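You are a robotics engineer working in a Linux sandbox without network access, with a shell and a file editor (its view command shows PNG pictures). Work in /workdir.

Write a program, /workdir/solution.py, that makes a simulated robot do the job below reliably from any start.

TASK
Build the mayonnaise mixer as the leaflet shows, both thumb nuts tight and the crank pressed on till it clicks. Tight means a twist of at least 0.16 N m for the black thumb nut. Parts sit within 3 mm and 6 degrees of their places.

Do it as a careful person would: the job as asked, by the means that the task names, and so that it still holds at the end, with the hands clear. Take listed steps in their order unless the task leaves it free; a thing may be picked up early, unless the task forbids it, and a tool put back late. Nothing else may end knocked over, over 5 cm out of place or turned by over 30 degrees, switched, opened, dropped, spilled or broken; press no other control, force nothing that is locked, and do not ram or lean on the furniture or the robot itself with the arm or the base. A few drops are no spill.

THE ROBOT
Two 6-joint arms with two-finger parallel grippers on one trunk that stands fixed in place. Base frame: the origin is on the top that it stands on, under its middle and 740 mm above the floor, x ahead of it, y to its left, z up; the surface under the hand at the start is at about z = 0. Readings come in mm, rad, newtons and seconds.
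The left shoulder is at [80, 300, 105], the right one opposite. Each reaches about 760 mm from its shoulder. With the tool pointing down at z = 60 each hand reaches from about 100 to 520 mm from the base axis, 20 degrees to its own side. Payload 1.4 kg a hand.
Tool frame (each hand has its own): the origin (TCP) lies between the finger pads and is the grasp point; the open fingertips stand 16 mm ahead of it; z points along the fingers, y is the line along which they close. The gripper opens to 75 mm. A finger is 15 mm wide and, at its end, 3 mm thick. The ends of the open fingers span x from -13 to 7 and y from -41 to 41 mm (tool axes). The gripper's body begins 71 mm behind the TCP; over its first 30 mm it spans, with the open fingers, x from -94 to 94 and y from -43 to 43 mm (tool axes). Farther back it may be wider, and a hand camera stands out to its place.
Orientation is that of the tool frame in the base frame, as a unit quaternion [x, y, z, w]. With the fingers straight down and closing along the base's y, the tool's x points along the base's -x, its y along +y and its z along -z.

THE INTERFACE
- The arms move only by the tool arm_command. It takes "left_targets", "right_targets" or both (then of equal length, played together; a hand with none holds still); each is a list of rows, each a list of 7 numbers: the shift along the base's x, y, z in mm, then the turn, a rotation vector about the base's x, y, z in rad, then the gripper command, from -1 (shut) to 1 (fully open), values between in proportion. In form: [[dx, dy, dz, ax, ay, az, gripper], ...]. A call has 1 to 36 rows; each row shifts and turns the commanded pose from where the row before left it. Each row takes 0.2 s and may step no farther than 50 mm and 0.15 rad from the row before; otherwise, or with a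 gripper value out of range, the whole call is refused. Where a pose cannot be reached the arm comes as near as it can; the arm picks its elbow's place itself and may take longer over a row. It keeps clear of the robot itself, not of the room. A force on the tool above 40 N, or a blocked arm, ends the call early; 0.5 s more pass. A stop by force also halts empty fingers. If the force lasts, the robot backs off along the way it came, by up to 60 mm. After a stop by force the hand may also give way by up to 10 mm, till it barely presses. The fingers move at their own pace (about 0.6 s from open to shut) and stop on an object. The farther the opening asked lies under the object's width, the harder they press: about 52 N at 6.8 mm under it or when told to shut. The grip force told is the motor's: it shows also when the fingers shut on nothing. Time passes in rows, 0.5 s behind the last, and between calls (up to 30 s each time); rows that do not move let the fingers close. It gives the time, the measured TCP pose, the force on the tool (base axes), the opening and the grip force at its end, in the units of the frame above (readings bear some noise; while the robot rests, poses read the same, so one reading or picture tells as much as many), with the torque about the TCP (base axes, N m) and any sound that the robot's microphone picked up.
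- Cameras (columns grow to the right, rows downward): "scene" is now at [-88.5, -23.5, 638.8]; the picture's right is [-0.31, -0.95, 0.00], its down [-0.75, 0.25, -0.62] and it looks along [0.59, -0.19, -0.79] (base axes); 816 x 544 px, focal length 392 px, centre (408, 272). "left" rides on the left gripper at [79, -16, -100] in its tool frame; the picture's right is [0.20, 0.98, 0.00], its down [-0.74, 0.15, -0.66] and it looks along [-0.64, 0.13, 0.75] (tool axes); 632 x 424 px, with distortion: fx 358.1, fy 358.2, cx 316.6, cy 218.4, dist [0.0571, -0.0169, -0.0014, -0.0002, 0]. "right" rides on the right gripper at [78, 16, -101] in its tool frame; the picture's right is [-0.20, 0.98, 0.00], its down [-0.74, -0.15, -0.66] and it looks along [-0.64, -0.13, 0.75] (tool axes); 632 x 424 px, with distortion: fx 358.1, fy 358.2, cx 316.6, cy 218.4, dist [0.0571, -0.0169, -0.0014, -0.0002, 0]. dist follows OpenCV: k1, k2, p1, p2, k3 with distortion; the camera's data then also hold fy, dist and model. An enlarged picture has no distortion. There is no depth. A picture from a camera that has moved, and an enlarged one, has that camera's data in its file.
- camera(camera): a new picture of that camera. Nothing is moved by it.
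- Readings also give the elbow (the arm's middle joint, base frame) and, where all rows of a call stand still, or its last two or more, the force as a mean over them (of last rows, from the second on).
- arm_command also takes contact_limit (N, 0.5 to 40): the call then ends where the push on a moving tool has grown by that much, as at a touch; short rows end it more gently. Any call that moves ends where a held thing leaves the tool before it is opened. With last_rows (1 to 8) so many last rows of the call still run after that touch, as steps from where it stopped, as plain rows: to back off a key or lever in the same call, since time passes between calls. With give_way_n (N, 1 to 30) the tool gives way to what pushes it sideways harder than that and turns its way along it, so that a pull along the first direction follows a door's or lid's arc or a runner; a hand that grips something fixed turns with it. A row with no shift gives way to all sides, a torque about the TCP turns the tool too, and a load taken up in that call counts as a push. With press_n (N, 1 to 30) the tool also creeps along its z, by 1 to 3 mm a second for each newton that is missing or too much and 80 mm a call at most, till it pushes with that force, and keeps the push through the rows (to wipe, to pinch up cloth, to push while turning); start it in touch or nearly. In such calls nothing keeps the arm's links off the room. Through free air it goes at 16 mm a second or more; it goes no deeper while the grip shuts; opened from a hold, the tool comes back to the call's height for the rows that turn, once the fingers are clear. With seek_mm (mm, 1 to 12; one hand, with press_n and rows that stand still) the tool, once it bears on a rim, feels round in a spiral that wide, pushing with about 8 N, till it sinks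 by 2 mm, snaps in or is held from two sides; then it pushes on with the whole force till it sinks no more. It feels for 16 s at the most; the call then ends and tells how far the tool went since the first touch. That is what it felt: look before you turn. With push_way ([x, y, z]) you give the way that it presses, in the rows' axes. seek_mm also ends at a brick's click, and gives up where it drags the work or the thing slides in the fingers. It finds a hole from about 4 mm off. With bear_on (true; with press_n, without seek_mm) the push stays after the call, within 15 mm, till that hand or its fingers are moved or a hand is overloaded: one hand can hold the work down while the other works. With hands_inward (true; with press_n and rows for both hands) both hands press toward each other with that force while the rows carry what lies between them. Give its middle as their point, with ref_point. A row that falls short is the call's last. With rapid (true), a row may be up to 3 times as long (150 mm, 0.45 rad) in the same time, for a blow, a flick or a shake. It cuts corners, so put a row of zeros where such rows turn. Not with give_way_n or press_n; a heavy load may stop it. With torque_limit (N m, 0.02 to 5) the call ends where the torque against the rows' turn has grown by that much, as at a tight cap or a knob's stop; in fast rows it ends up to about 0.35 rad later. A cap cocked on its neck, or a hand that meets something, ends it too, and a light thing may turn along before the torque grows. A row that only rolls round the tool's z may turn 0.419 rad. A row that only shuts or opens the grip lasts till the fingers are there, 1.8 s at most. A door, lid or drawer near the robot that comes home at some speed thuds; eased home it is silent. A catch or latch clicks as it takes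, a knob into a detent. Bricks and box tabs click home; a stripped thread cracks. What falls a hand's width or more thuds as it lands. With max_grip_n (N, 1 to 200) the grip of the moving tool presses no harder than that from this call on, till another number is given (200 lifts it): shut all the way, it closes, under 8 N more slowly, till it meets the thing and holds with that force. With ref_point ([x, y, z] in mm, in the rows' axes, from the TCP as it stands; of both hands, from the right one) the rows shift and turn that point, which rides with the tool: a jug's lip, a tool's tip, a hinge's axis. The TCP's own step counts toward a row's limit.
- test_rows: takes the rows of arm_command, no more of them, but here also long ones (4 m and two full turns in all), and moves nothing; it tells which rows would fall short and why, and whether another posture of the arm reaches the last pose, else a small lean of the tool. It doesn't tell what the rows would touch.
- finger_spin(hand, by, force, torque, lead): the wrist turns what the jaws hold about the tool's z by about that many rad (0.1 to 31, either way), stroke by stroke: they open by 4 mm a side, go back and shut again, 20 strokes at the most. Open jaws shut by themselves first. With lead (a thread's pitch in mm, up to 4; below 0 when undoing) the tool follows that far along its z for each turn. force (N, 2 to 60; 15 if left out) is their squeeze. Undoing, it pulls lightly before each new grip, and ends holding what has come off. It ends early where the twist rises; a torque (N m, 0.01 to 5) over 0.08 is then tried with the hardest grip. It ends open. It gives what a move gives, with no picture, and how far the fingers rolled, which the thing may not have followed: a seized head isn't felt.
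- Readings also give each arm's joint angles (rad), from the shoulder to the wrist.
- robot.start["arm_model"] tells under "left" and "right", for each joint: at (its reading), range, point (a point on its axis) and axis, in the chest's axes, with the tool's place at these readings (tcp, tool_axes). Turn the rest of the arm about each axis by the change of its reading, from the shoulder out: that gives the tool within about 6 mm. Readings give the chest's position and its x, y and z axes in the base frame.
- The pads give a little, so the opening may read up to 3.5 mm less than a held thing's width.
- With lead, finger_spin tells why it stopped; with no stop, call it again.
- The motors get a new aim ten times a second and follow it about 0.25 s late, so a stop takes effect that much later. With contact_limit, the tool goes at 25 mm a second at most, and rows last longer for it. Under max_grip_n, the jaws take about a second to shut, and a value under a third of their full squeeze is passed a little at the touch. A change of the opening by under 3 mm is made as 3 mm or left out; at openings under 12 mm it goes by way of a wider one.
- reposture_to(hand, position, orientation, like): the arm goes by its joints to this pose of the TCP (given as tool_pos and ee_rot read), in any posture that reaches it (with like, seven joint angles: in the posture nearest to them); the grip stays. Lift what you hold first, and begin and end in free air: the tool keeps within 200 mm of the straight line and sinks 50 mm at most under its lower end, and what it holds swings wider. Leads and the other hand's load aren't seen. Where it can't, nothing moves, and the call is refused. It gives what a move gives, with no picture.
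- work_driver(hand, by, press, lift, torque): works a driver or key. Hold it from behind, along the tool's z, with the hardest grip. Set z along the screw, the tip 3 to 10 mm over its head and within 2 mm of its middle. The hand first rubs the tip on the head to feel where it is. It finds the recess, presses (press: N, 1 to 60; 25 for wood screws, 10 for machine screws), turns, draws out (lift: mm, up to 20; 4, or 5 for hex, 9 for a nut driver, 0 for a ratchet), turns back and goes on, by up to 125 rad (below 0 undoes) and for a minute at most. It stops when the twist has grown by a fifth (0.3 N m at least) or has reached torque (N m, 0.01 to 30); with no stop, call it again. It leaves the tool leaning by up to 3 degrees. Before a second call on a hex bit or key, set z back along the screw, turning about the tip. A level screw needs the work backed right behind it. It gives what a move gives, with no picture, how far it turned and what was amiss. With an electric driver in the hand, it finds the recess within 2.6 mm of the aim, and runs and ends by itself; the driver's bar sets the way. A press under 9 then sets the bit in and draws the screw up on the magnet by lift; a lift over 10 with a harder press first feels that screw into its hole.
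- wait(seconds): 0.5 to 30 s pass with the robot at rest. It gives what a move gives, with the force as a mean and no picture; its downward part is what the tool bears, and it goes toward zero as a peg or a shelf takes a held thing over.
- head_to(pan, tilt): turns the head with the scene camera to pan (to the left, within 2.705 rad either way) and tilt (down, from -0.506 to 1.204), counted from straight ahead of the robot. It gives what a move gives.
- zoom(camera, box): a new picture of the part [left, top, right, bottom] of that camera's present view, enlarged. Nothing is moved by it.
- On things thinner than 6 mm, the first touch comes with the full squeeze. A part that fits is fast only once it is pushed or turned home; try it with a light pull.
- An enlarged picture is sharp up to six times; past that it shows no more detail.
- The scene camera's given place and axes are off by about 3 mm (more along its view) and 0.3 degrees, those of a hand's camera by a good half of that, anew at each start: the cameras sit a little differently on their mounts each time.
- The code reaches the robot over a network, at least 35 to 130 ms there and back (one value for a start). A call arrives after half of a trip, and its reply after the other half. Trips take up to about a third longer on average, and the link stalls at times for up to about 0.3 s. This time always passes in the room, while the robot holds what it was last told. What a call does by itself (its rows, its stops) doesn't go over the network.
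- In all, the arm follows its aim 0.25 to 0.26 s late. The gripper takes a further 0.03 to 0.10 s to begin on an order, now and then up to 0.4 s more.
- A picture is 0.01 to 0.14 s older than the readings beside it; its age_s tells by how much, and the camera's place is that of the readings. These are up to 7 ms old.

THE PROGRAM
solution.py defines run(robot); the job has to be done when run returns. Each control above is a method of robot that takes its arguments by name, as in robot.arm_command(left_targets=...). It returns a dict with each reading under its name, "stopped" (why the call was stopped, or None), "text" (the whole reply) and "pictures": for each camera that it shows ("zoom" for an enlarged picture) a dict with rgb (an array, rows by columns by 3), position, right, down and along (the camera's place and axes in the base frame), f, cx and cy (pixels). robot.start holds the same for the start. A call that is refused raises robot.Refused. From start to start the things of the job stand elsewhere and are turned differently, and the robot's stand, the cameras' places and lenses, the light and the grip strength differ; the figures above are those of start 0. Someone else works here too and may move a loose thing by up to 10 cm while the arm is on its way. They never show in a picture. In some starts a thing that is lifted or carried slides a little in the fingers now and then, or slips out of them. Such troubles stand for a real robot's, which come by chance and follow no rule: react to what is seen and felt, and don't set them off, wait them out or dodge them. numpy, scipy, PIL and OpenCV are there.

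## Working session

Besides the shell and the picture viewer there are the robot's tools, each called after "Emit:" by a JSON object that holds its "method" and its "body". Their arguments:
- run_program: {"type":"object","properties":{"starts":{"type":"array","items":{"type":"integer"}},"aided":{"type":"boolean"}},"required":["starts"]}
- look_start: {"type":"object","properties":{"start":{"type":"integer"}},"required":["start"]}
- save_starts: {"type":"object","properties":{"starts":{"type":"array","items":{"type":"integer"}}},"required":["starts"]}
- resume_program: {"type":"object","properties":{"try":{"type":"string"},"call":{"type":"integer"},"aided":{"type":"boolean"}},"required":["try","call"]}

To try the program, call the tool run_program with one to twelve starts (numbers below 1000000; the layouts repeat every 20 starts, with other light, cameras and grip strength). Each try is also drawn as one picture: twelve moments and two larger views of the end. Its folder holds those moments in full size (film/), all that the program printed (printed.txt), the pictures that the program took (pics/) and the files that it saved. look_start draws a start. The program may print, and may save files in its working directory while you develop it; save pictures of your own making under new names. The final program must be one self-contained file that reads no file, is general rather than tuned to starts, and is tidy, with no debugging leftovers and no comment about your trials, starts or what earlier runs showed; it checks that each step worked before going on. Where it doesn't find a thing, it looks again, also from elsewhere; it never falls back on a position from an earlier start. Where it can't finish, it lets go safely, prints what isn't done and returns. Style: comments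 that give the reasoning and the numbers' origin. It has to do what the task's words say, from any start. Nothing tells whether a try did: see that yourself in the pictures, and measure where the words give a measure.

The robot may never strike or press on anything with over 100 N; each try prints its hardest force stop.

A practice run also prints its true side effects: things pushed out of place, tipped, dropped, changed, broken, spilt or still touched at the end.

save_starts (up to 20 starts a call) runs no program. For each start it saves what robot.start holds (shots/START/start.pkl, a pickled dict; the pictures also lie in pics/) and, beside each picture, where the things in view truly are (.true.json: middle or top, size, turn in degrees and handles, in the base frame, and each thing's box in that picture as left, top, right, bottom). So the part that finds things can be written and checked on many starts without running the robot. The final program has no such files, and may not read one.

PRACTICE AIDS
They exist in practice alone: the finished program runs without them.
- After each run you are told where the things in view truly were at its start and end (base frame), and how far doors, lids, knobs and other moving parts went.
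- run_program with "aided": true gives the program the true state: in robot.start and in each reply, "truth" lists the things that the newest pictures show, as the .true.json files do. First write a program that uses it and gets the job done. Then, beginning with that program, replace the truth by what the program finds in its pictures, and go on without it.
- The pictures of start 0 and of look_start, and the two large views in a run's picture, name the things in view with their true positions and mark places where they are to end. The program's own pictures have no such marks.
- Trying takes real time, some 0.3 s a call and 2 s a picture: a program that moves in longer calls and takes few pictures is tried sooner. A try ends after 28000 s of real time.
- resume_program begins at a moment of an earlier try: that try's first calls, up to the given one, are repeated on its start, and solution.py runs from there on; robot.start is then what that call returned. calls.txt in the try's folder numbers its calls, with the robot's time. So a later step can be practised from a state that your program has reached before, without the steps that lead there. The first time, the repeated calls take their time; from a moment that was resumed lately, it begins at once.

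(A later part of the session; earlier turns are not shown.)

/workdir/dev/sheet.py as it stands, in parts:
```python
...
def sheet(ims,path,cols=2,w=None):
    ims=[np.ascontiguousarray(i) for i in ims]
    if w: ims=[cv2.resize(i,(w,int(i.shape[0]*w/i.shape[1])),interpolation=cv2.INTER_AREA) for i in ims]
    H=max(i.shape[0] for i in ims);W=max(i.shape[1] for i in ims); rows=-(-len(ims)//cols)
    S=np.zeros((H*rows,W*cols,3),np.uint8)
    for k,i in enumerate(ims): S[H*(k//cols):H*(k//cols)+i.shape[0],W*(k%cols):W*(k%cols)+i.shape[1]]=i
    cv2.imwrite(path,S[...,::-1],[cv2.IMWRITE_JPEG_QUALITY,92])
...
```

```bash
cd /workdir/dev; cat p3_kin.py models_dev.py dbg.py sheet.py ex.py
```

```text
from p2_vision import *  #DEV


# ------------------------------------------------------------------ the right arm's geometry
# Lengths from robot.start["arm_model"], turned back to the posture with all links square.

SHOULDER = np.array([60.0, -299.8, 105.1])
SHOULDER_OUT, UPPER_ARM, FOREARM, FOREARM_UP, WRIST = 20.0, 264.0, 245.0, 60.0, 74.0
TCP_IN_WRIST = np.array([44.0, 0.0, 166.3])     # tool axes: the fingers stand off the roll axis
LOWEST = np.array([-2.583, -1.536, 0.035, -1.536, 0.035, -2.059])
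HIGHEST = np.array([3.019, 2.059, 3.054, 1.536, 3.107, 2.059])
TOOL_IN_ROLL = np.c_[-Z, Y, X]


def about(axis, angles):
    return rot(np.multiply.outer(angles, axis))


def links(q):
    """Frames of the upper arm, the forearm, the wrist and the tool, for one or many postures."""
    q = np.asarray(q, float)
    q1, q2, q3, q4, q5, q6 = np.moveaxis(q, -1, 0)
    waist = about(Z, q1)
    upper, fore, wrist = (waist @ about(Y, a) for a in (q2, q2 + q3 - np.pi / 2, q2 + q3 + q4 - np.pi / 2))
    tool = wrist @ about(Z, np.pi / 2 - q5) @ about(X, q6) @ TOOL_IN_ROLL
    shoulder = SHOULDER + waist @ (SHOULDER_OUT * X)
    elbow = shoulder + upper @ (UPPER_ARM * Z)
    centre = elbow + fore @ [FOREARM, 0, FOREARM_UP] + wrist @ (WRIST * X)
    T = np.zeros((4,) + q.shape[:-1] + (4, 4))
    T[..., :3, :3] = upper, fore, wrist, tool
    T[..., :3, 3] = shoulder, elbow, centre, centre + tool @ TCP_IN_WRIST
    T[..., 3, 3] = 1
    return T


def forward(q):
    return links(q)[3]


def inverse(T):
    """The posture (elbow up) for one or many tool poses; NaN where the arm is too short."""
    R = T[..., :3, :3]
    centre = T[..., :3, 3] - R @ TCP_IN_WRIST - SHOULDER
    q1 = np.arctan2(centre[..., 1], centre[..., 0])
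    M = about(Z, -q1) @ R @ TOOL_IN_ROLL.T
    pitch = np.arctan2(-M[..., 2, 0], M[..., 0, 0])
    q5 = np.pi / 2 - np.arcsin(M[..., 1, 0].clip(-1, 1))
    q6 = np.arctan2(-M[..., 1, 2], M[..., 1, 1])
    out = np.hypot(centre[..., 0], centre[..., 1]) - SHOULDER_OUT - WRIST * np.cos(pitch)
    up = centre[..., 2] + WRIST * np.sin(pitch)
    fore, span = np.hypot(FOREARM, FOREARM_UP), np.hypot(out, up)
    cos = (span ** 2 - UPPER_ARM ** 2 - fore ** 2) / (2 * UPPER_ARM * fore)
    bend = np.arccos(np.where(abs(cos) < 1, cos, np.nan))
    q2 = np.arctan2(out, up) - np.arctan2(fore * np.sin(bend), UPPER_ARM + fore * np.cos(bend))
    q3 = bend + np.arctan2(FOREARM_UP, FOREARM)
    return np.stack([q1, q2, q3, pitch - q2 - q3 + np.pi / 2, q5, q6], -1)


def jacobian(q):
    """The tool's step (mm, rad) for each joint's rad."""
    T = forward(q)
    return np.array([step_to(T, other) for other in forward(q + 1e-5 * np.eye(6))]).T / 1e-5


def room_in_joints(q):
    """How far the tightest joint is from its end; below naught where there is no such posture."""
    return np.nan_to_num(np.minimum(q - LOWEST, HIGHEST - q).min(-1), nan=-1)
from dbg import *
G=dict(post=95,postr=9,postz=128,rodr=3.5,rodz=176,rodc=1.2,sl=120,sw=60,sh=12,ringx=-20,ringo=57,ringi=54,ringz=22,
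 bl=107,bw=26,bh=8,spr=8.5,spz=28,sph=4,b1=-39,b2=-1,bro=18.5,bri=16,ax=48,axw=9.5,axwz=11,axr=4,axz=26,boy=-39,box=-20,bor=9.5,boz=22,boi=6.5,
 tw=14,th=6,thr=4,tbr=7.5, boardl=345,boardw=158,boardh=12,
 jr=52,ji=49,jh=105,
 fr=18,fz1=113,fz0=110,jor=15.5,joz=101,jocr=12,jocz=97,str_=4,shr=3,stc=1,
 sgo=20.5,sgr=17,sgh=8,sghub=10,sgb=4.3,sgt=15,
 lgo=31.5,lgr=28,lgh=8,lghub=9,lghz=14,lgs=6,lgsz=46,lgt=5,lgtz=58,
 nr=13.3,nh=16,nb=3.5,
 fur=24,fui=21,fuz=73,fuz2=58,fun=8,funz=38,fus=20,fusr=4.5,
 pr=8,ph=76,pz=62,prr=3,pc=1.5,
 cr=11.5,ch=20,cb=5,cx=42,cw=6,cah=6,cl=49,kr0=4.5,kr1=8,kz1=25,kr2=6,kz=37,
 cupo=19.5,cupi=16,cuph=40,hor=8,hoh=18,hoi=4)
def gear(S,n,ro,rr,h,wt=.16,wr=.3):
    p=2*np.pi/n
    for k in range(n):
        pts=[(r*np.cos((k+a)*p),r*np.sin((k+a)*p)) for r,a in((rr,-wr),(ro,-wt),(ro,wt),(rr,wr),(rr,1-wr))]
        for a,b in zip(pts,pts[1:]): S.line((*a,h),(*b,h))
    return S.turned([((ro+rr)/2,0),((ro+rr)/2,h)],rims=[],outline=False)
def make(name,g):
    g=type('G',(),g); S=Shape()
    if name=='stand':
        S.box((-g.sl,g.sl),(-g.sw,g.sw),(0,g.sh))
        S.turned([(g.ringo,g.sh),(g.ringo,g.ringz)],(g.ringx,0)).circle(g.ringi,g.ringz,(g.ringx,0))
        for x in(-g.post,g.post): S.turned([(g.postr,g.sh),(g.postr,g.postz),(g.rodr,g.postz),(g.rodr,g.rodz-g.rodc),(g.rodr-g.rodc,g.rodz)],(x,0),rims=[0,1,4])
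    if name=='bridge':
        S.box((-g.bl,g.bl),(-g.bw,g.bw),(0,g.bh))
        for x in(-g.post,g.post): S.turned([(g.spr,g.bh),(g.spr,g.spz)],(x,0)).circle(g.sph,g.spz,(x,0))
        for x in(g.b1,g.b2): S.circle(g.bro,g.bh,(x,0)).circle(g.bri,g.bh,(x,0))
        S.turned([(g.axw,g.bh),(g.axw,g.axwz),(g.axr,g.axwz),(g.axr,g.axz-1),(g.axr-1,g.axz)],(g.ax,0),rims=[0,1,2,4])
        S.turned([(g.bor,0),(g.bor,g.boz)],(g.box,g.boy)).circle(g.boi,g.boz,(g.box,g.boy))
    if name=='strap':
        S.box((-107,107),(-g.tw,g.tw),(0,g.th))
        for x,r in((-g.post,g.thr),(g.post,g.thr),(g.ax,g.tbr)): S.circle(r,g.th,(x,0))
    if name=='board': S.pitch=4; S.box((-g.boardl,g.boardl),(-g.boardw,g.boardw),(0,12))
    if name=='jar': S.turned([(g.jr,0),(g.jr,g.jh)],opaque=False).circle(g.ji,g.jh)
    if name=='beater': S.turned([(g.shr,80),(g.shr,g.jocz),(g.jocr,g.jocz),(g.jor,g.joz),(g.jor,g.fz0),(g.fr,g.fz0),(g.fr,g.fz1),(g.str_,g.fz1),(g.str_,127-g.stc),(g.str_-g.stc,127)],rims=[2,3,5,6,7,9])
    if name=='small': gear(S,26,g.sgo,g.sgr,g.sgh).turned([(g.sghub,g.sgh),(g.sghub,g.sgt)]).circle(g.sgb,g.sgt)
    if name=='large': gear(S,42,g.lgo,g.lgr,g.lgh).turned([(g.lghub,g.lgh),(g.lghub,g.lghz),(g.lgs,g.lghz),(g.lgs,g.lgsz),(g.lgt,g.lgsz),(g.lgt,g.lgtz-1),(g.lgt-1,g.lgtz)],rims=[0,1,2,3,6])
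    if name=='nut': S.turned([(g.nr,0),(g.nr,g.nh)]).circle(g.nb,g.nh).circle(g.nb,0)
    if name=='funnel': S.turned([(g.fusr,0),(g.fusr,g.fus),(g.fun,g.fus),(g.fun,g.funz),(g.fur,g.fuz2),(g.fur,g.fuz)],rims=[0,2,4,5]).circle(g.fui,g.fuz)
    if name=='pin': S.turned([(g.prr,0),(g.prr,g.pz),(g.pr,g.pz),(g.pr,g.ph-g.pc),(g.pr-g.pc,g.ph)],rims=[2,3,4])
    if name=='crank':
        S.turned([(g.cr,0),(g.cr,g.ch)]).circle(g.cb,0).box((g.cr-2,g.cl),(-g.cw,g.cw),(0,g.cah))
        S.turned([(g.kr0,g.cah),(g.kr1,g.kz1),(g.kr2,g.kz)],(g.cx,0),rims=[2])
    if name=='cup': S.turned([(g.cupo,0),(g.cupo,g.cuph)]).circle(g.cupi,g.cuph)
    if name=='holder': S.turned([(g.hor,0),(g.hor,g.hoh)]).circle(g.hoi,g.hoh)
    return S
def at(x,y,z,yaw=-90): return pose((x,y,z),rot(Z*deg(yaw)))
def shapefit(pics,bodies,free,blockers,keys,G,blur=1.5,its=3,skip=(),sig=2.):
    frames=list(free); exp={f:f.local.copy() for f in frames}; G0=dict(G); n=6*len(frames)
    names={b.name for b in bodies}
    for it in range(its):
        base={nm:make(nm,G) for nm in names}
        for b in bodies: b.shape=base[b.name]
        alt={}
        for k in keys:
            for nm in names:
                S=make(nm,{**G,k:G[k]+1e-3})
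                if S.lines.shape==base[nm].lines.shape and (np.abs(S.lines-base[nm].lines).max()>1e-9 or (len(S.cones) and np.abs(S.cones-base[nm].cones).max()>1e-9)): alt[k,nm]=S
        H=np.zeros((n+len(keys),)*2); g=np.zeros(len(H))
        for i,f in enumerate(frames):
            s=slice(6*i,6*i+6); H[s,s]=np.linalg.inv(free[f]); g[s]=H[s,s]@step_to(f.T,exp[f] if f.parent is None else f.parent.T@exp[f])
        for i,k in enumerate(keys): H[n+i,n+i]=1/sig**2; g[n+i]=(G0[k]-G[k])/sig**2
        for p in pics:
            for b in bodies:
                if (p,b) in skip: continue
                m=Match(b,p,blockers,int(2.5*blur+2))
                if not len(m.edges): continue
                pts,miss,sure=m.misses(blur); sl=m.gradient(pts)
                eye=apply(inv(b.T),p.camera.T[:3,3]); E=b.shape.edges(eye)
                from scipy.spatial import cKDTree
                idx=cKDTree(E).query(m.edges)[1]
                Jk=np.zeros((len(pts),len(keys)))
                for i,k in enumerate(keys):
                    if (k,b.name) in alt:
                        E2=alt[k,b.name].edges(eye)
                        if E2.shape==E.shape: Jk[:,i]=(((E2-E)[idx,:3]/1e-3)@b.T[:3,:3].T*sl).sum(1)
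                J=np.hstack([np.c_[sl,np.cross(pts-f.T[:3,3],sl)]*(b.rides_on(f)-p.camera.rides_on(f)) for f in frames]+[Jk])
                W=J.T*sure/max(1.5,blur)**2; H+=W@J; g+=W@miss
        st=np.linalg.solve(H,g)
        ch=[inv(f.T)@moved(f.T,st[6*i:6*i+6]) for i,f in enumerate(frames)]
        for f,c in zip(frames,ch): f.local=true_up(f.local@c)
        for i,k in enumerate(keys): G[k]+=st[n+i]
    for b in bodies: b.shape=make(b.name,G)
    return dict(zip(keys,np.sqrt(np.diag(np.linalg.inv(H)))[n:]))
def fingers(parent,half=37.5):
    out=[]
    for s in(1,-1):
        S=Shape().hull(np.array([[x,s*y,z] for x,z,t in[(7,16,3),(-6,16,3),(7,-72,24),(-90,-72,24),(7,-15,8),(-28,-15,8)] for y in(half,half+t)]))
        out.append(Body('finger',S,parent=parent,grow=3))
    out.append(Body('plate',Shape().box((-94,9),(-65,65),(-100,-68),False),parent=parent,grow=2))
    return out
HANDEYE=pose([78,16,-101],Rotation.from_matrix(np.array([[-.2,.98,0],[-.74,-.15,-.66],[-.64,-.13,.75]]).T).as_matrix())
from p2_vision import *
from sheet import sheet
import pickle
np.set_printoptions(linewidth=200,suppress=True,precision=3)
def undist(P):
    if 'dist' not in P: return P
    K=np.array([[P['f'],0,P['cx']-.5],[0,P['fy'],P['cy']-.5],[0,0,1]]); K2=K.copy(); K2[1,1]=P['f']
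    Q=dict(P); Q['rgb']=cv2.undistort(P['rgb'],K,np.array(P['dist'],float),None,K2); return Q
def overlay(pic,bodies,blockers=None,scale=1,crop=None,spacing=3):
    im=cv2.resize(pic.rgb,None,fx=scale,fy=scale,interpolation=cv2.INTER_CUBIC)
    for b in bodies:
        e=visible_edges(b,pic,bodies if blockers is None else blockers,spacing)
        if len(e):
            for u in (pic.project(apply(b.T,e[:,:3]))+.5)*scale-.5:
                cv2.circle(im,tuple(int(round(x*16)) for x in u),10,(255,0,255),-1,cv2.LINE_AA,4)
    if crop is not None: x0,y0,x1,y1=[max(int(c*scale),0) for c in crop]; im=im[y0:y1,x0:x1]
    return im
def ground(pic,uv,z):
    d=pic.ray(uv); e=pic.camera.T[:3,3]; return e+d*(z-e[2])/d[2]
import sys,pickle,numpy as np,cv2
def sheet(ims,path,cols=2,w=None):
    ims=[np.ascontiguousarray(i) for i in ims]
    if w: ims=[cv2.resize(i,(w,int(i.shape[0]*w/i.shape[1])),interpolation=cv2.INTER_AREA) for i in ims]
    H=max(i.shape[0] for i in ims);W=max(i.shape[1] for i in ims); rows=-(-len(ims)//cols)
    S=np.zeros((H*rows,W*cols,3),np.uint8)
    for k,i in enumerate(ims): S[H*(k//cols):H*(k//cols)+i.shape[0],W*(k%cols):W*(k%cols)+i.shape[1]]=i
    cv2.imwrite(path,S[...,::-1],[cv2.IMWRITE_JPEG_QUALITY,92])
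if __name__=='__main__':
    L=pickle.load(open(sys.argv[1],'rb')); idx=eval(sys.argv[2]); cols=int(sys.argv[3]) if len(sys.argv)>3 else 2
    sheet([cv2.putText(L[i]['rgb'].copy(),str(i),(5,20),0,.7,(255,0,0),2) for i in idx],'/tmp/s.jpg',cols,int(sys.argv[4]) if len(sys.argv)>4 else None)
"""exploration helpers"""
import numpy as np, pickle, time
from scipy.spatial.transform import Rotation as Rot
from kin0 import Arm
D=np.diag([-1.,1,-1])
def rz(a): return Rot.from_euler('z',a,degrees=True).as_matrix()
def ry(a): return Rot.from_euler('y',a,degrees=True).as_matrix()
def rx(a): return Rot.from_euler('x',a,degrees=True).as_matrix()
class Ex:
    def __init__(s,robot):
        s.r=robot; s.last=robot.start; s.arm={h:Arm(robot.start,h) for h in('left','right')}
        s.cmd={h:s.pose(h) for h in s.arm}; s.grip={h:1. for h in s.arm}; s.log=[]
    def pose(s,h): return np.array(s.last[h+'_tool_pos']),Rot.from_quat(s.last[h+'_ee_rot']).as_matrix()
    def q(s,h): return np.array(s.last[h+'_joint angles'])[[0,1,3,4,5,6]]
    def ori(s,h,p,lean=0,roll=0,side=0):
        az=np.degrees(np.arctan2(p[1]-(300 if h=='left' else -300),p[0]-60))
        return rz(az)@ry(-lean)@rx(side)@rz(roll)@D
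    def rows(s,h,rows,**k):
        s.last=s.r.arm_command(**{h+'_targets':[list(map(float,r)) for r in rows]},**k)
        p,R=s.cmd[h]
        for r in rows: p=p+r[:3]; R=Rot.from_rotvec(r[3:6]).as_matrix()@R
        s.cmd[h]=(p,R); s.grip[h]=rows[-1][6]
        return s.last
    def goto(s,h,p,R,joint=True,step=30,**k):
        p=np.array(p,float); p0,R0=s.cmd[h]; A=s.arm[h]
        q0=A.ik(p0,R0,s.q(h))[0]; q1,e1,e2=A.ik(p,R,q0)
        if e1>1 or e2>.5: print('UNREACHABLE',p,e1,e2); p,R=A.fk(q1); R=Rot.from_matrix(R).as_matrix()
        w=Rot.from_matrix(R@R0.T).as_rotvec()
        n=int(max(np.linalg.norm(p-p0)/step,np.linalg.norm(w)/.1,np.abs(q1-q0).max()/.1))+1
        if joint: P=[(p0,R0)]+[A.fk(q0+(q1-q0)*i/n) for i in range(1,n)]+[(p,R)]
        else: P=[(p0+(p-p0)*i/n,Rot.from_rotvec(w*i/n).as_matrix()@R0) for i in range(n+1)]
        rows=[np.r_[b[0]-a[0],Rot.from_matrix(b[1]@a[1].T).as_rotvec(),s.grip[h]] for a,b in zip(P,P[1:])]
        for i in range(0,len(rows),36): s.rows(h,rows[i:i+36],**k)
        s.show(h)
    def show(s,h,tag=''):
        p,R=s.pose(h); a,B=s.cmd[h]
        print(tag,h[0],'t',s.last['time_s'],p,'err',(p-a).round(1),np.degrees(Rot.from_matrix(R@B.T).as_rotvec()).round(1),'F',s.last[h+'_ft_force'],s.last['stopped'] or '')
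    def pic(s,cam,box=None,tag=''):
        r=s.r.camera(camera=cam) if box is None else s.r.zoom(camera=cam,box=[float(b) for b in box])
        P=dict(r['pictures']['zoom' if box is not None else cam]); P.update(cam=cam,box=box,tag=tag,read={k:v for k,v in s.last.items() if k not in('pictures','text')},truth=r.get('truth'))
        s.log.append(P); return P
    def save(s): pickle.dump(s.log,open('log.pkl','wb'))
def proj(P,X):
    d=np.array(X,float)-P['position']; z=d@P['along']
    return np.array([P['cx']+P['f']*(d@P['right'])/z,P['cy']+P['f']*(d@P['down'])/z])
def boxat(P,X,zoom):
    u=proj(P,X); H,W=P['rgb'].shape[:2]; w,h=W/zoom/2,H/zoom/2
    u=np.clip(u,[w,h],[W-w,H-h]); return [u[0]-w,u[1]-h,u[0]+w,u[1]+h]
def jrows(e,h,qs,**k):
    """command the listed joint vectors, one a row"""
    A=e.arm[h]; p,R=e.cmd[h]; rows=[]
    for q in qs:
        a,B=A.fk(q); B=Rot.from_matrix(B).as_matrix()
        rows.append(np.r_[a-p,Rot.from_matrix(B@R.T).as_rotvec(),e.grip[h]]); p,R=a,B
    return e.rows(h,rows,**k)
```

View /workdir/start0/pics/000_scene.png

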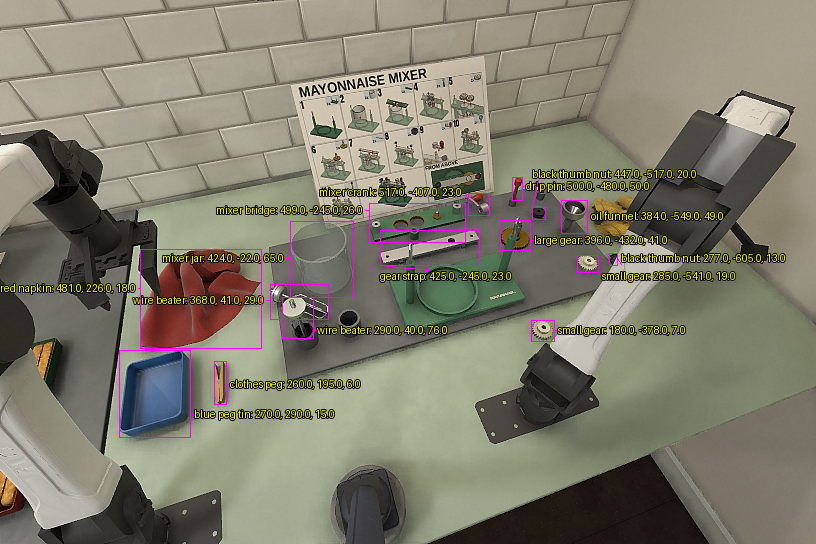

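```bash
cd /workdir/dev; python -c "
import pickle
for r in ['003_start0','004_start0','005_start0','007_start4']:
    try:
        L=pickle.load(open('../runs/%s/log.pkl'%r,'rb'))
        print(r,len(L))
        for i,P in enumerate(L): print(' ',i,P['cam'],None if P['box'] is None else [int(b) for b in P['box']],P['tag'],P['position'])
    except Exception as e: print(r,e)
print(pickle.load(open('/tmp/G.pkl','rb')))
" | cut -c1-2500; ls ../runs/002_start0 ../runs/002_start0/pics; cat kin0.py
```

```text
003_start0 [Errno 2] No such file or directory: '../runs/003_start0/log.pkl'
004_start0 [Errno 2] No such file or directory: '../runs/004_start0/log.pkl'
005_start0 33
  0 scene None  [-88.5 -23.5 638.8]
  1 scene [337, 225, 473, 316] [310, -150, 110] [-88.5 -23.5 638.8]
  2 scene [437, 199, 573, 290] [310, -340, 110] [-88.5 -23.5 638.8]
  3 scene [350, 216, 554, 352] [310, -245, 30] [-88.5 -23.5 638.8]
  4 scene [324, 183, 460, 274] [499, -180, 20] [-88.5 -23.5 638.8]
  5 scene [379, 170, 515, 261] [499, -310, 20] [-88.5 -23.5 638.8]
  6 scene [334, 207, 470, 298] [425, -180, 20] [-88.5 -23.5 638.8]
  7 scene [391, 193, 527, 284] [425, -310, 20] [-88.5 -23.5 638.8]
  8 scene [232, 274, 368, 364] [290, 40, 80] [-88.5 -23.5 638.8]
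  9 scene [230, 254, 366, 344] [368, 41, 30] [-88.5 -23.5 638.8]
  10 scene [256, 213, 392, 304] [424, -22, 60] [-88.5 -23.5 638.8]
  11 scene [522, 215, 658, 306] [285, -541, 19] [-88.5 -23.5 638.8]
  12 scene [477, 282, 613, 373] [180, -378, 7] [-88.5 -23.5 638.8]
  13 scene [451, 183, 587, 273] [396, -432, 41] [-88.5 -23.5 638.8]
  14 scene [503, 171, 639, 262] [384, -549, 49] [-88.5 -23.5 638.8]
  15 scene [449, 144, 585, 235] [500, -480, 50] [-88.5 -23.5 638.8]
  16 scene [415, 155, 551, 246] [517, -407, 23] [-88.5 -23.5 638.8]
  17 right None  [ 193.4 -283.   311.4]
  18 scene [345, 56, 672, 274]  [-88.5 -23.5 638.8]
  19 right None  [ 264.1 -277.1  356.3]
  20 scene [303, 57, 629, 274]  [-88.5 -23.5 638.8]
  21 right None  [ 287.2 -239.6  368.8]
  22 scene [303, 57, 629, 274]  [-88.5 -23.5 638.8]
  23 right None  [ 370.8 -250.2  343.6]
  24 scene [277, 31, 603, 248]  [-88.5 -23.5 638.8]
  25 right None  [ 321.8 -391.1  265.5]
  26 scene [386, 44, 712, 262]  [-88.5 -23.5 638.8]
  27 right None  [ 312.8 -389.5  228.9]
  28 scene [378, 79, 704, 297]  [-88.5 -23.5 638.8]
  29 right None  [ 374.9 -373.7  201.4]
  30 scene [345, 57, 671, 275]  [-88.5 -23.5 638.8]
  31 right None  [ 240.  -462.7  168.9]
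  32 scene [441, 124, 767, 341]  [-88.5 -23.5 638.8]
007_start4 36
  0 right None ramp [ 261.9 -266.7  344.5]
  1 right None ramp [ 263.1 -264.9  344.8]
  2 right None ramp [ 264.9 -262.8  342.6]
  3 right None ramp [ 267.3 -261.4  341.9]
  4 right None ramp [ 267.4 -261.1  341.8]
  5 right None ramp [ 267.7 -260.6  341.3]
  6 right None ramp [ 267.7 -260.6  341.3]
  7 right None ramp [ 267.6 -260.6  341.6]
  8 right None ramp [ 267.5 -261.4  341.4]
  9 right None ramp [ 267.8 -261.7  341.3]
  10 right None ramp [ 267.1 -262.   341. ]
  11 right None ramp [ 266.2 -264.2  341.1]
  12 right None ramp [ 265.2 -267.6  341.8]
  13 right None ramp [ 263.2 -269.2  342.3]
  14 right None ramp [ 260.8 -271.3  344.7]
  15 right None ramp [ 260.9 -271.3  345.1]
  16 right None ramp [ 260.9 -270.6  345.2]
  17 right None ramp [ 261.5 -270.2  346. ]
  18 right None ramp [ 262.4 -268.2  346.3]
  19 right None ramp [ 263.3 -265.7  346.3]
  20 right None ramp [ 265.3 -264.9  345. ]
  21 right None back1,2 [ 268.8 -275.2  343.8]
  22 right None back1,6 [ 266.6 -272.2  345.1]
  23 right None back-1,2 [ 260.4 -264.9  345. ]
  24 right None back-1,6 [ 259.4 -262.5  344.6]
  25 right None dither1 [ 260.8 -265.1  344.1]
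  26 right None dither2 [ 263.7 -267.8  344.2]
  27 right None dither1 [ 263.7 -267.6  343.7]
  28 right None dither2 [ 263.4 -267.8  344. ]
  29 scene None  [-90.2 -25.9 637.6]
  30 scene [235, 157, 468, 312] grip [-90.2 -26.  637.6]
  31 scene [235, 157, 468, 312] grip [-90.2 -26.  637.6]
  32 scene [235, 157, 468, 312] grip [-90.2 -26.  637.6]
  33 scene [235, 157, 468, 312] grip [-90.2 -26.  637.6]
  34 scene [235, 157, 468, 312] grip [-90.2 -26.  637.6]
  35 scene [235, 157, 468, 312] grip [-90.2 -26.  637.6]
{'post': np.float64(95.09649699998279), 'postr': np.float64(7.9280459888866845), 'postz': np.float64(127.68482543739701), 'rodr': np.float64(2.964735181130723), 'rodz': np.float64(175.83729197959525), 'rodc': np.float64(1.0306766567326078), 'sl': np.float64(119.150218686523), 'sw': np.float64(62.15155982723027), 'sh': np.float64(10.357229365089305), 'ringx': np.float64(-17.63743647754881), 'ringo': np.float64(57.26718350729183), 'ringi': np.float64(53.24661278036991), 'ringz': np.float64(21.097036485958174), 'bl': 107, 'bw': np.float64(25.9473638067023), 'bh': np.float64(7.593414911308942), 'spr': np.float64(8.990137659304365), 'spz': 28, 'sph': np.float64(3.511032791489843), 'b1': np.float64(-37.6862239177329), 'b2': np.float64(0.40593610019506476), 'bro': np.float64(17.710413533205703), 'bri': np.float64(17.70835405420164), 'ax': np.float64(48.049618125420594), 'axw': np.float64(9.896318978519306), 'axwz': np.float64(10.86196285234826), 'axr': np.float64(4.146371567592534), 'axz': np.float64(22.649370832579404), 'boy': np.float64(-38.243260392348404), 'box': np.float64(-20.05831940026195), 'bor': np.float64(9.880539957433228), 'boz': np.float64(22.206868703199255), 'boi': np.float64(6.312882605470415), 'tw': 14, 'th': 6, 'thr': np.float64(3.681976843012996),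 'tbr': np.float64(7.894303318259455), 'boardl': np.float64(338.70889760115193), 'boardw': np.float64(157.91161025151195), 'boardh': 12, 'jr': np.float64(51.383511043640915), 'ji': np.float64(48.568655813454775), 'jh': 105, 'fr': np.float64(18.63115425031574), 'fz1': np.float64(110.40826515858502), 'fz0': np.float64(110.40125050727987), 'jor': np.float64(16.626873191479305), 'joz': np.float64(101.07461766680753), 'jocr': np.float64(12.0), 'jocz': np.float64(97.0), 'str_': np.float64(4.03745209047619), 'shr': np.float64(3.0), 'stc': np.float64(1.1180539943828351), 'sgo': np.float64(22.190054604025814), 'sgr': np.float64(17.2731804496667), 'sgh': np.float64(7.683256026956757), 'sghub': np.float64(10.987922733576966), 'sgb': np.float64(4.261169962955405), 'sgt': 15, 'lgo': np.float64(31.789191376444034), 'lgr': np.float64(29.569178153534924), 'lgh': np.float64(6.29619046075221), 'lghub': np.float64(10.701166035630958), 'lghz': np.float64(15.235393974797766), 'lgs': np.float64(6.915798456829658), 'lgsz': np.float64(44.941843493778705), 'lgt': np.float64(4.87382709004953), 'lgtz': 58, 'nr': np.float64(13.643036104043036), 'nh': 16, 'nb': np.float64(3.202136432399645), 'fur': np.float64(23.96668209718665), 
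../runs/002_start0:
calls.txt
film
film.png
pics
printed.txt
solution.py

../runs/002_start0/pics:
000_left.json
000_left.png
000_right.json
000_right.png
000_scene.json
000_scene.png
001_zoom.json
001_zoom.png
002_zoom.json
002_zoom.png
003_zoom.json
003_zoom.png
004_zoom.json
004_zoom.png
005_zoom.json
005_zoom.png
006_zoom.json
006_zoom.png
007_zoom.json
007_zoom.png
008_zoom.json
008_zoom.png
009_zoom.json
009_zoom.png
010_zoom.json
010_zoom.png
011_zoom.json
011_zoom.png
012_zoom.json
012_zoom.png
import pickle,numpy as np
from scipy.spatial.transform import Rotation as Rot
from scipy.optimize import least_squares
st=pickle.load(open('/workdir/shots/0/start.pkl','rb'))
class Arm:
    def __init__(s,st,h):
        m=st['arm_model'][h]; k=[0,1,3,4,5,6]
        s.at=np.array(m['at'])[k]; s.rng=np.array(m['range'])[k]
        s.p=np.array(m['point'])[k]+st['chest position']; s.a=np.array(m['axis'])[k]; s.a/=np.linalg.norm(s.a,axis=1)[:,None]
        s.tcp=np.array(m['tcp'])+st['chest position']; s.R=np.array(m['tool_axes']).T
    def fk(s,q):
        p=s.tcp.copy();R=s.R.copy()
        for i in range(5,-1,-1):
            r=Rot.from_rotvec(s.a[i]*(q[i]-s.at[i])).as_matrix()
            p=s.p[i]+r@(p-s.p[i]);R=r@R
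        return p,R
    def ik(s,p,R,q0=None):
        def f(q):
            a,B=s.fk(q); return np.r_[a-p,20*Rot.from_matrix(B@R.T).as_rotvec()]
        r=least_squares(f,np.clip(s.at if q0 is None else q0,s.rng[:,0]+1e-3,s.rng[:,1]-1e-3),bounds=s.rng.T)
        return r.x,np.linalg.norm(r.fun[:3]),np.degrees(np.linalg.norm(r.fun[3:])/20)
if __name__=='__main__':
    for h in ['left','right']:
        A=Arm(st,h); print(h,A.rng, A.fk(A.at), Rot.from_quat(st[h+'_ee_rot']).as_matrix())
        p,R=A.fk(np.array([0,0,np.pi/2,0,np.pi/2,0])); print(p,R)
    A=Arm(st,'right'); D=np.diag([-1.,1,-1])
    for z in [20,60,120,150,170,180,190,200,220,250,280,320]:
        print(z,[f"{r}:{A.ik(np.array([60+r,-300,z]),D)[2]:.0f}" for r in [100,130,160,200,230,260,300,350,400,450,500,550,600]])
```

```bash
cd /workdir/dev; python - <<'E'
from sheet import *
ims=[cv2.imread('../runs/002_start0/pics/%03d_zoom.png'%i)[...,::-1] for i in range(1,13)]
sheet(ims,'/tmp/s.jpg',3,600)
E
python - <<'E'
import sys; sys.path.insert(0,'/workdir/dev')
from sheet import *
L=pickle.load(open('/workdir/runs/005_start0/log.pkl','rb'))
sheet([L[i]['rgb'] for i in (3,8,9,11,13,16)],'/tmp/s2.jpg',2)
E
```

```text
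(no output)
```

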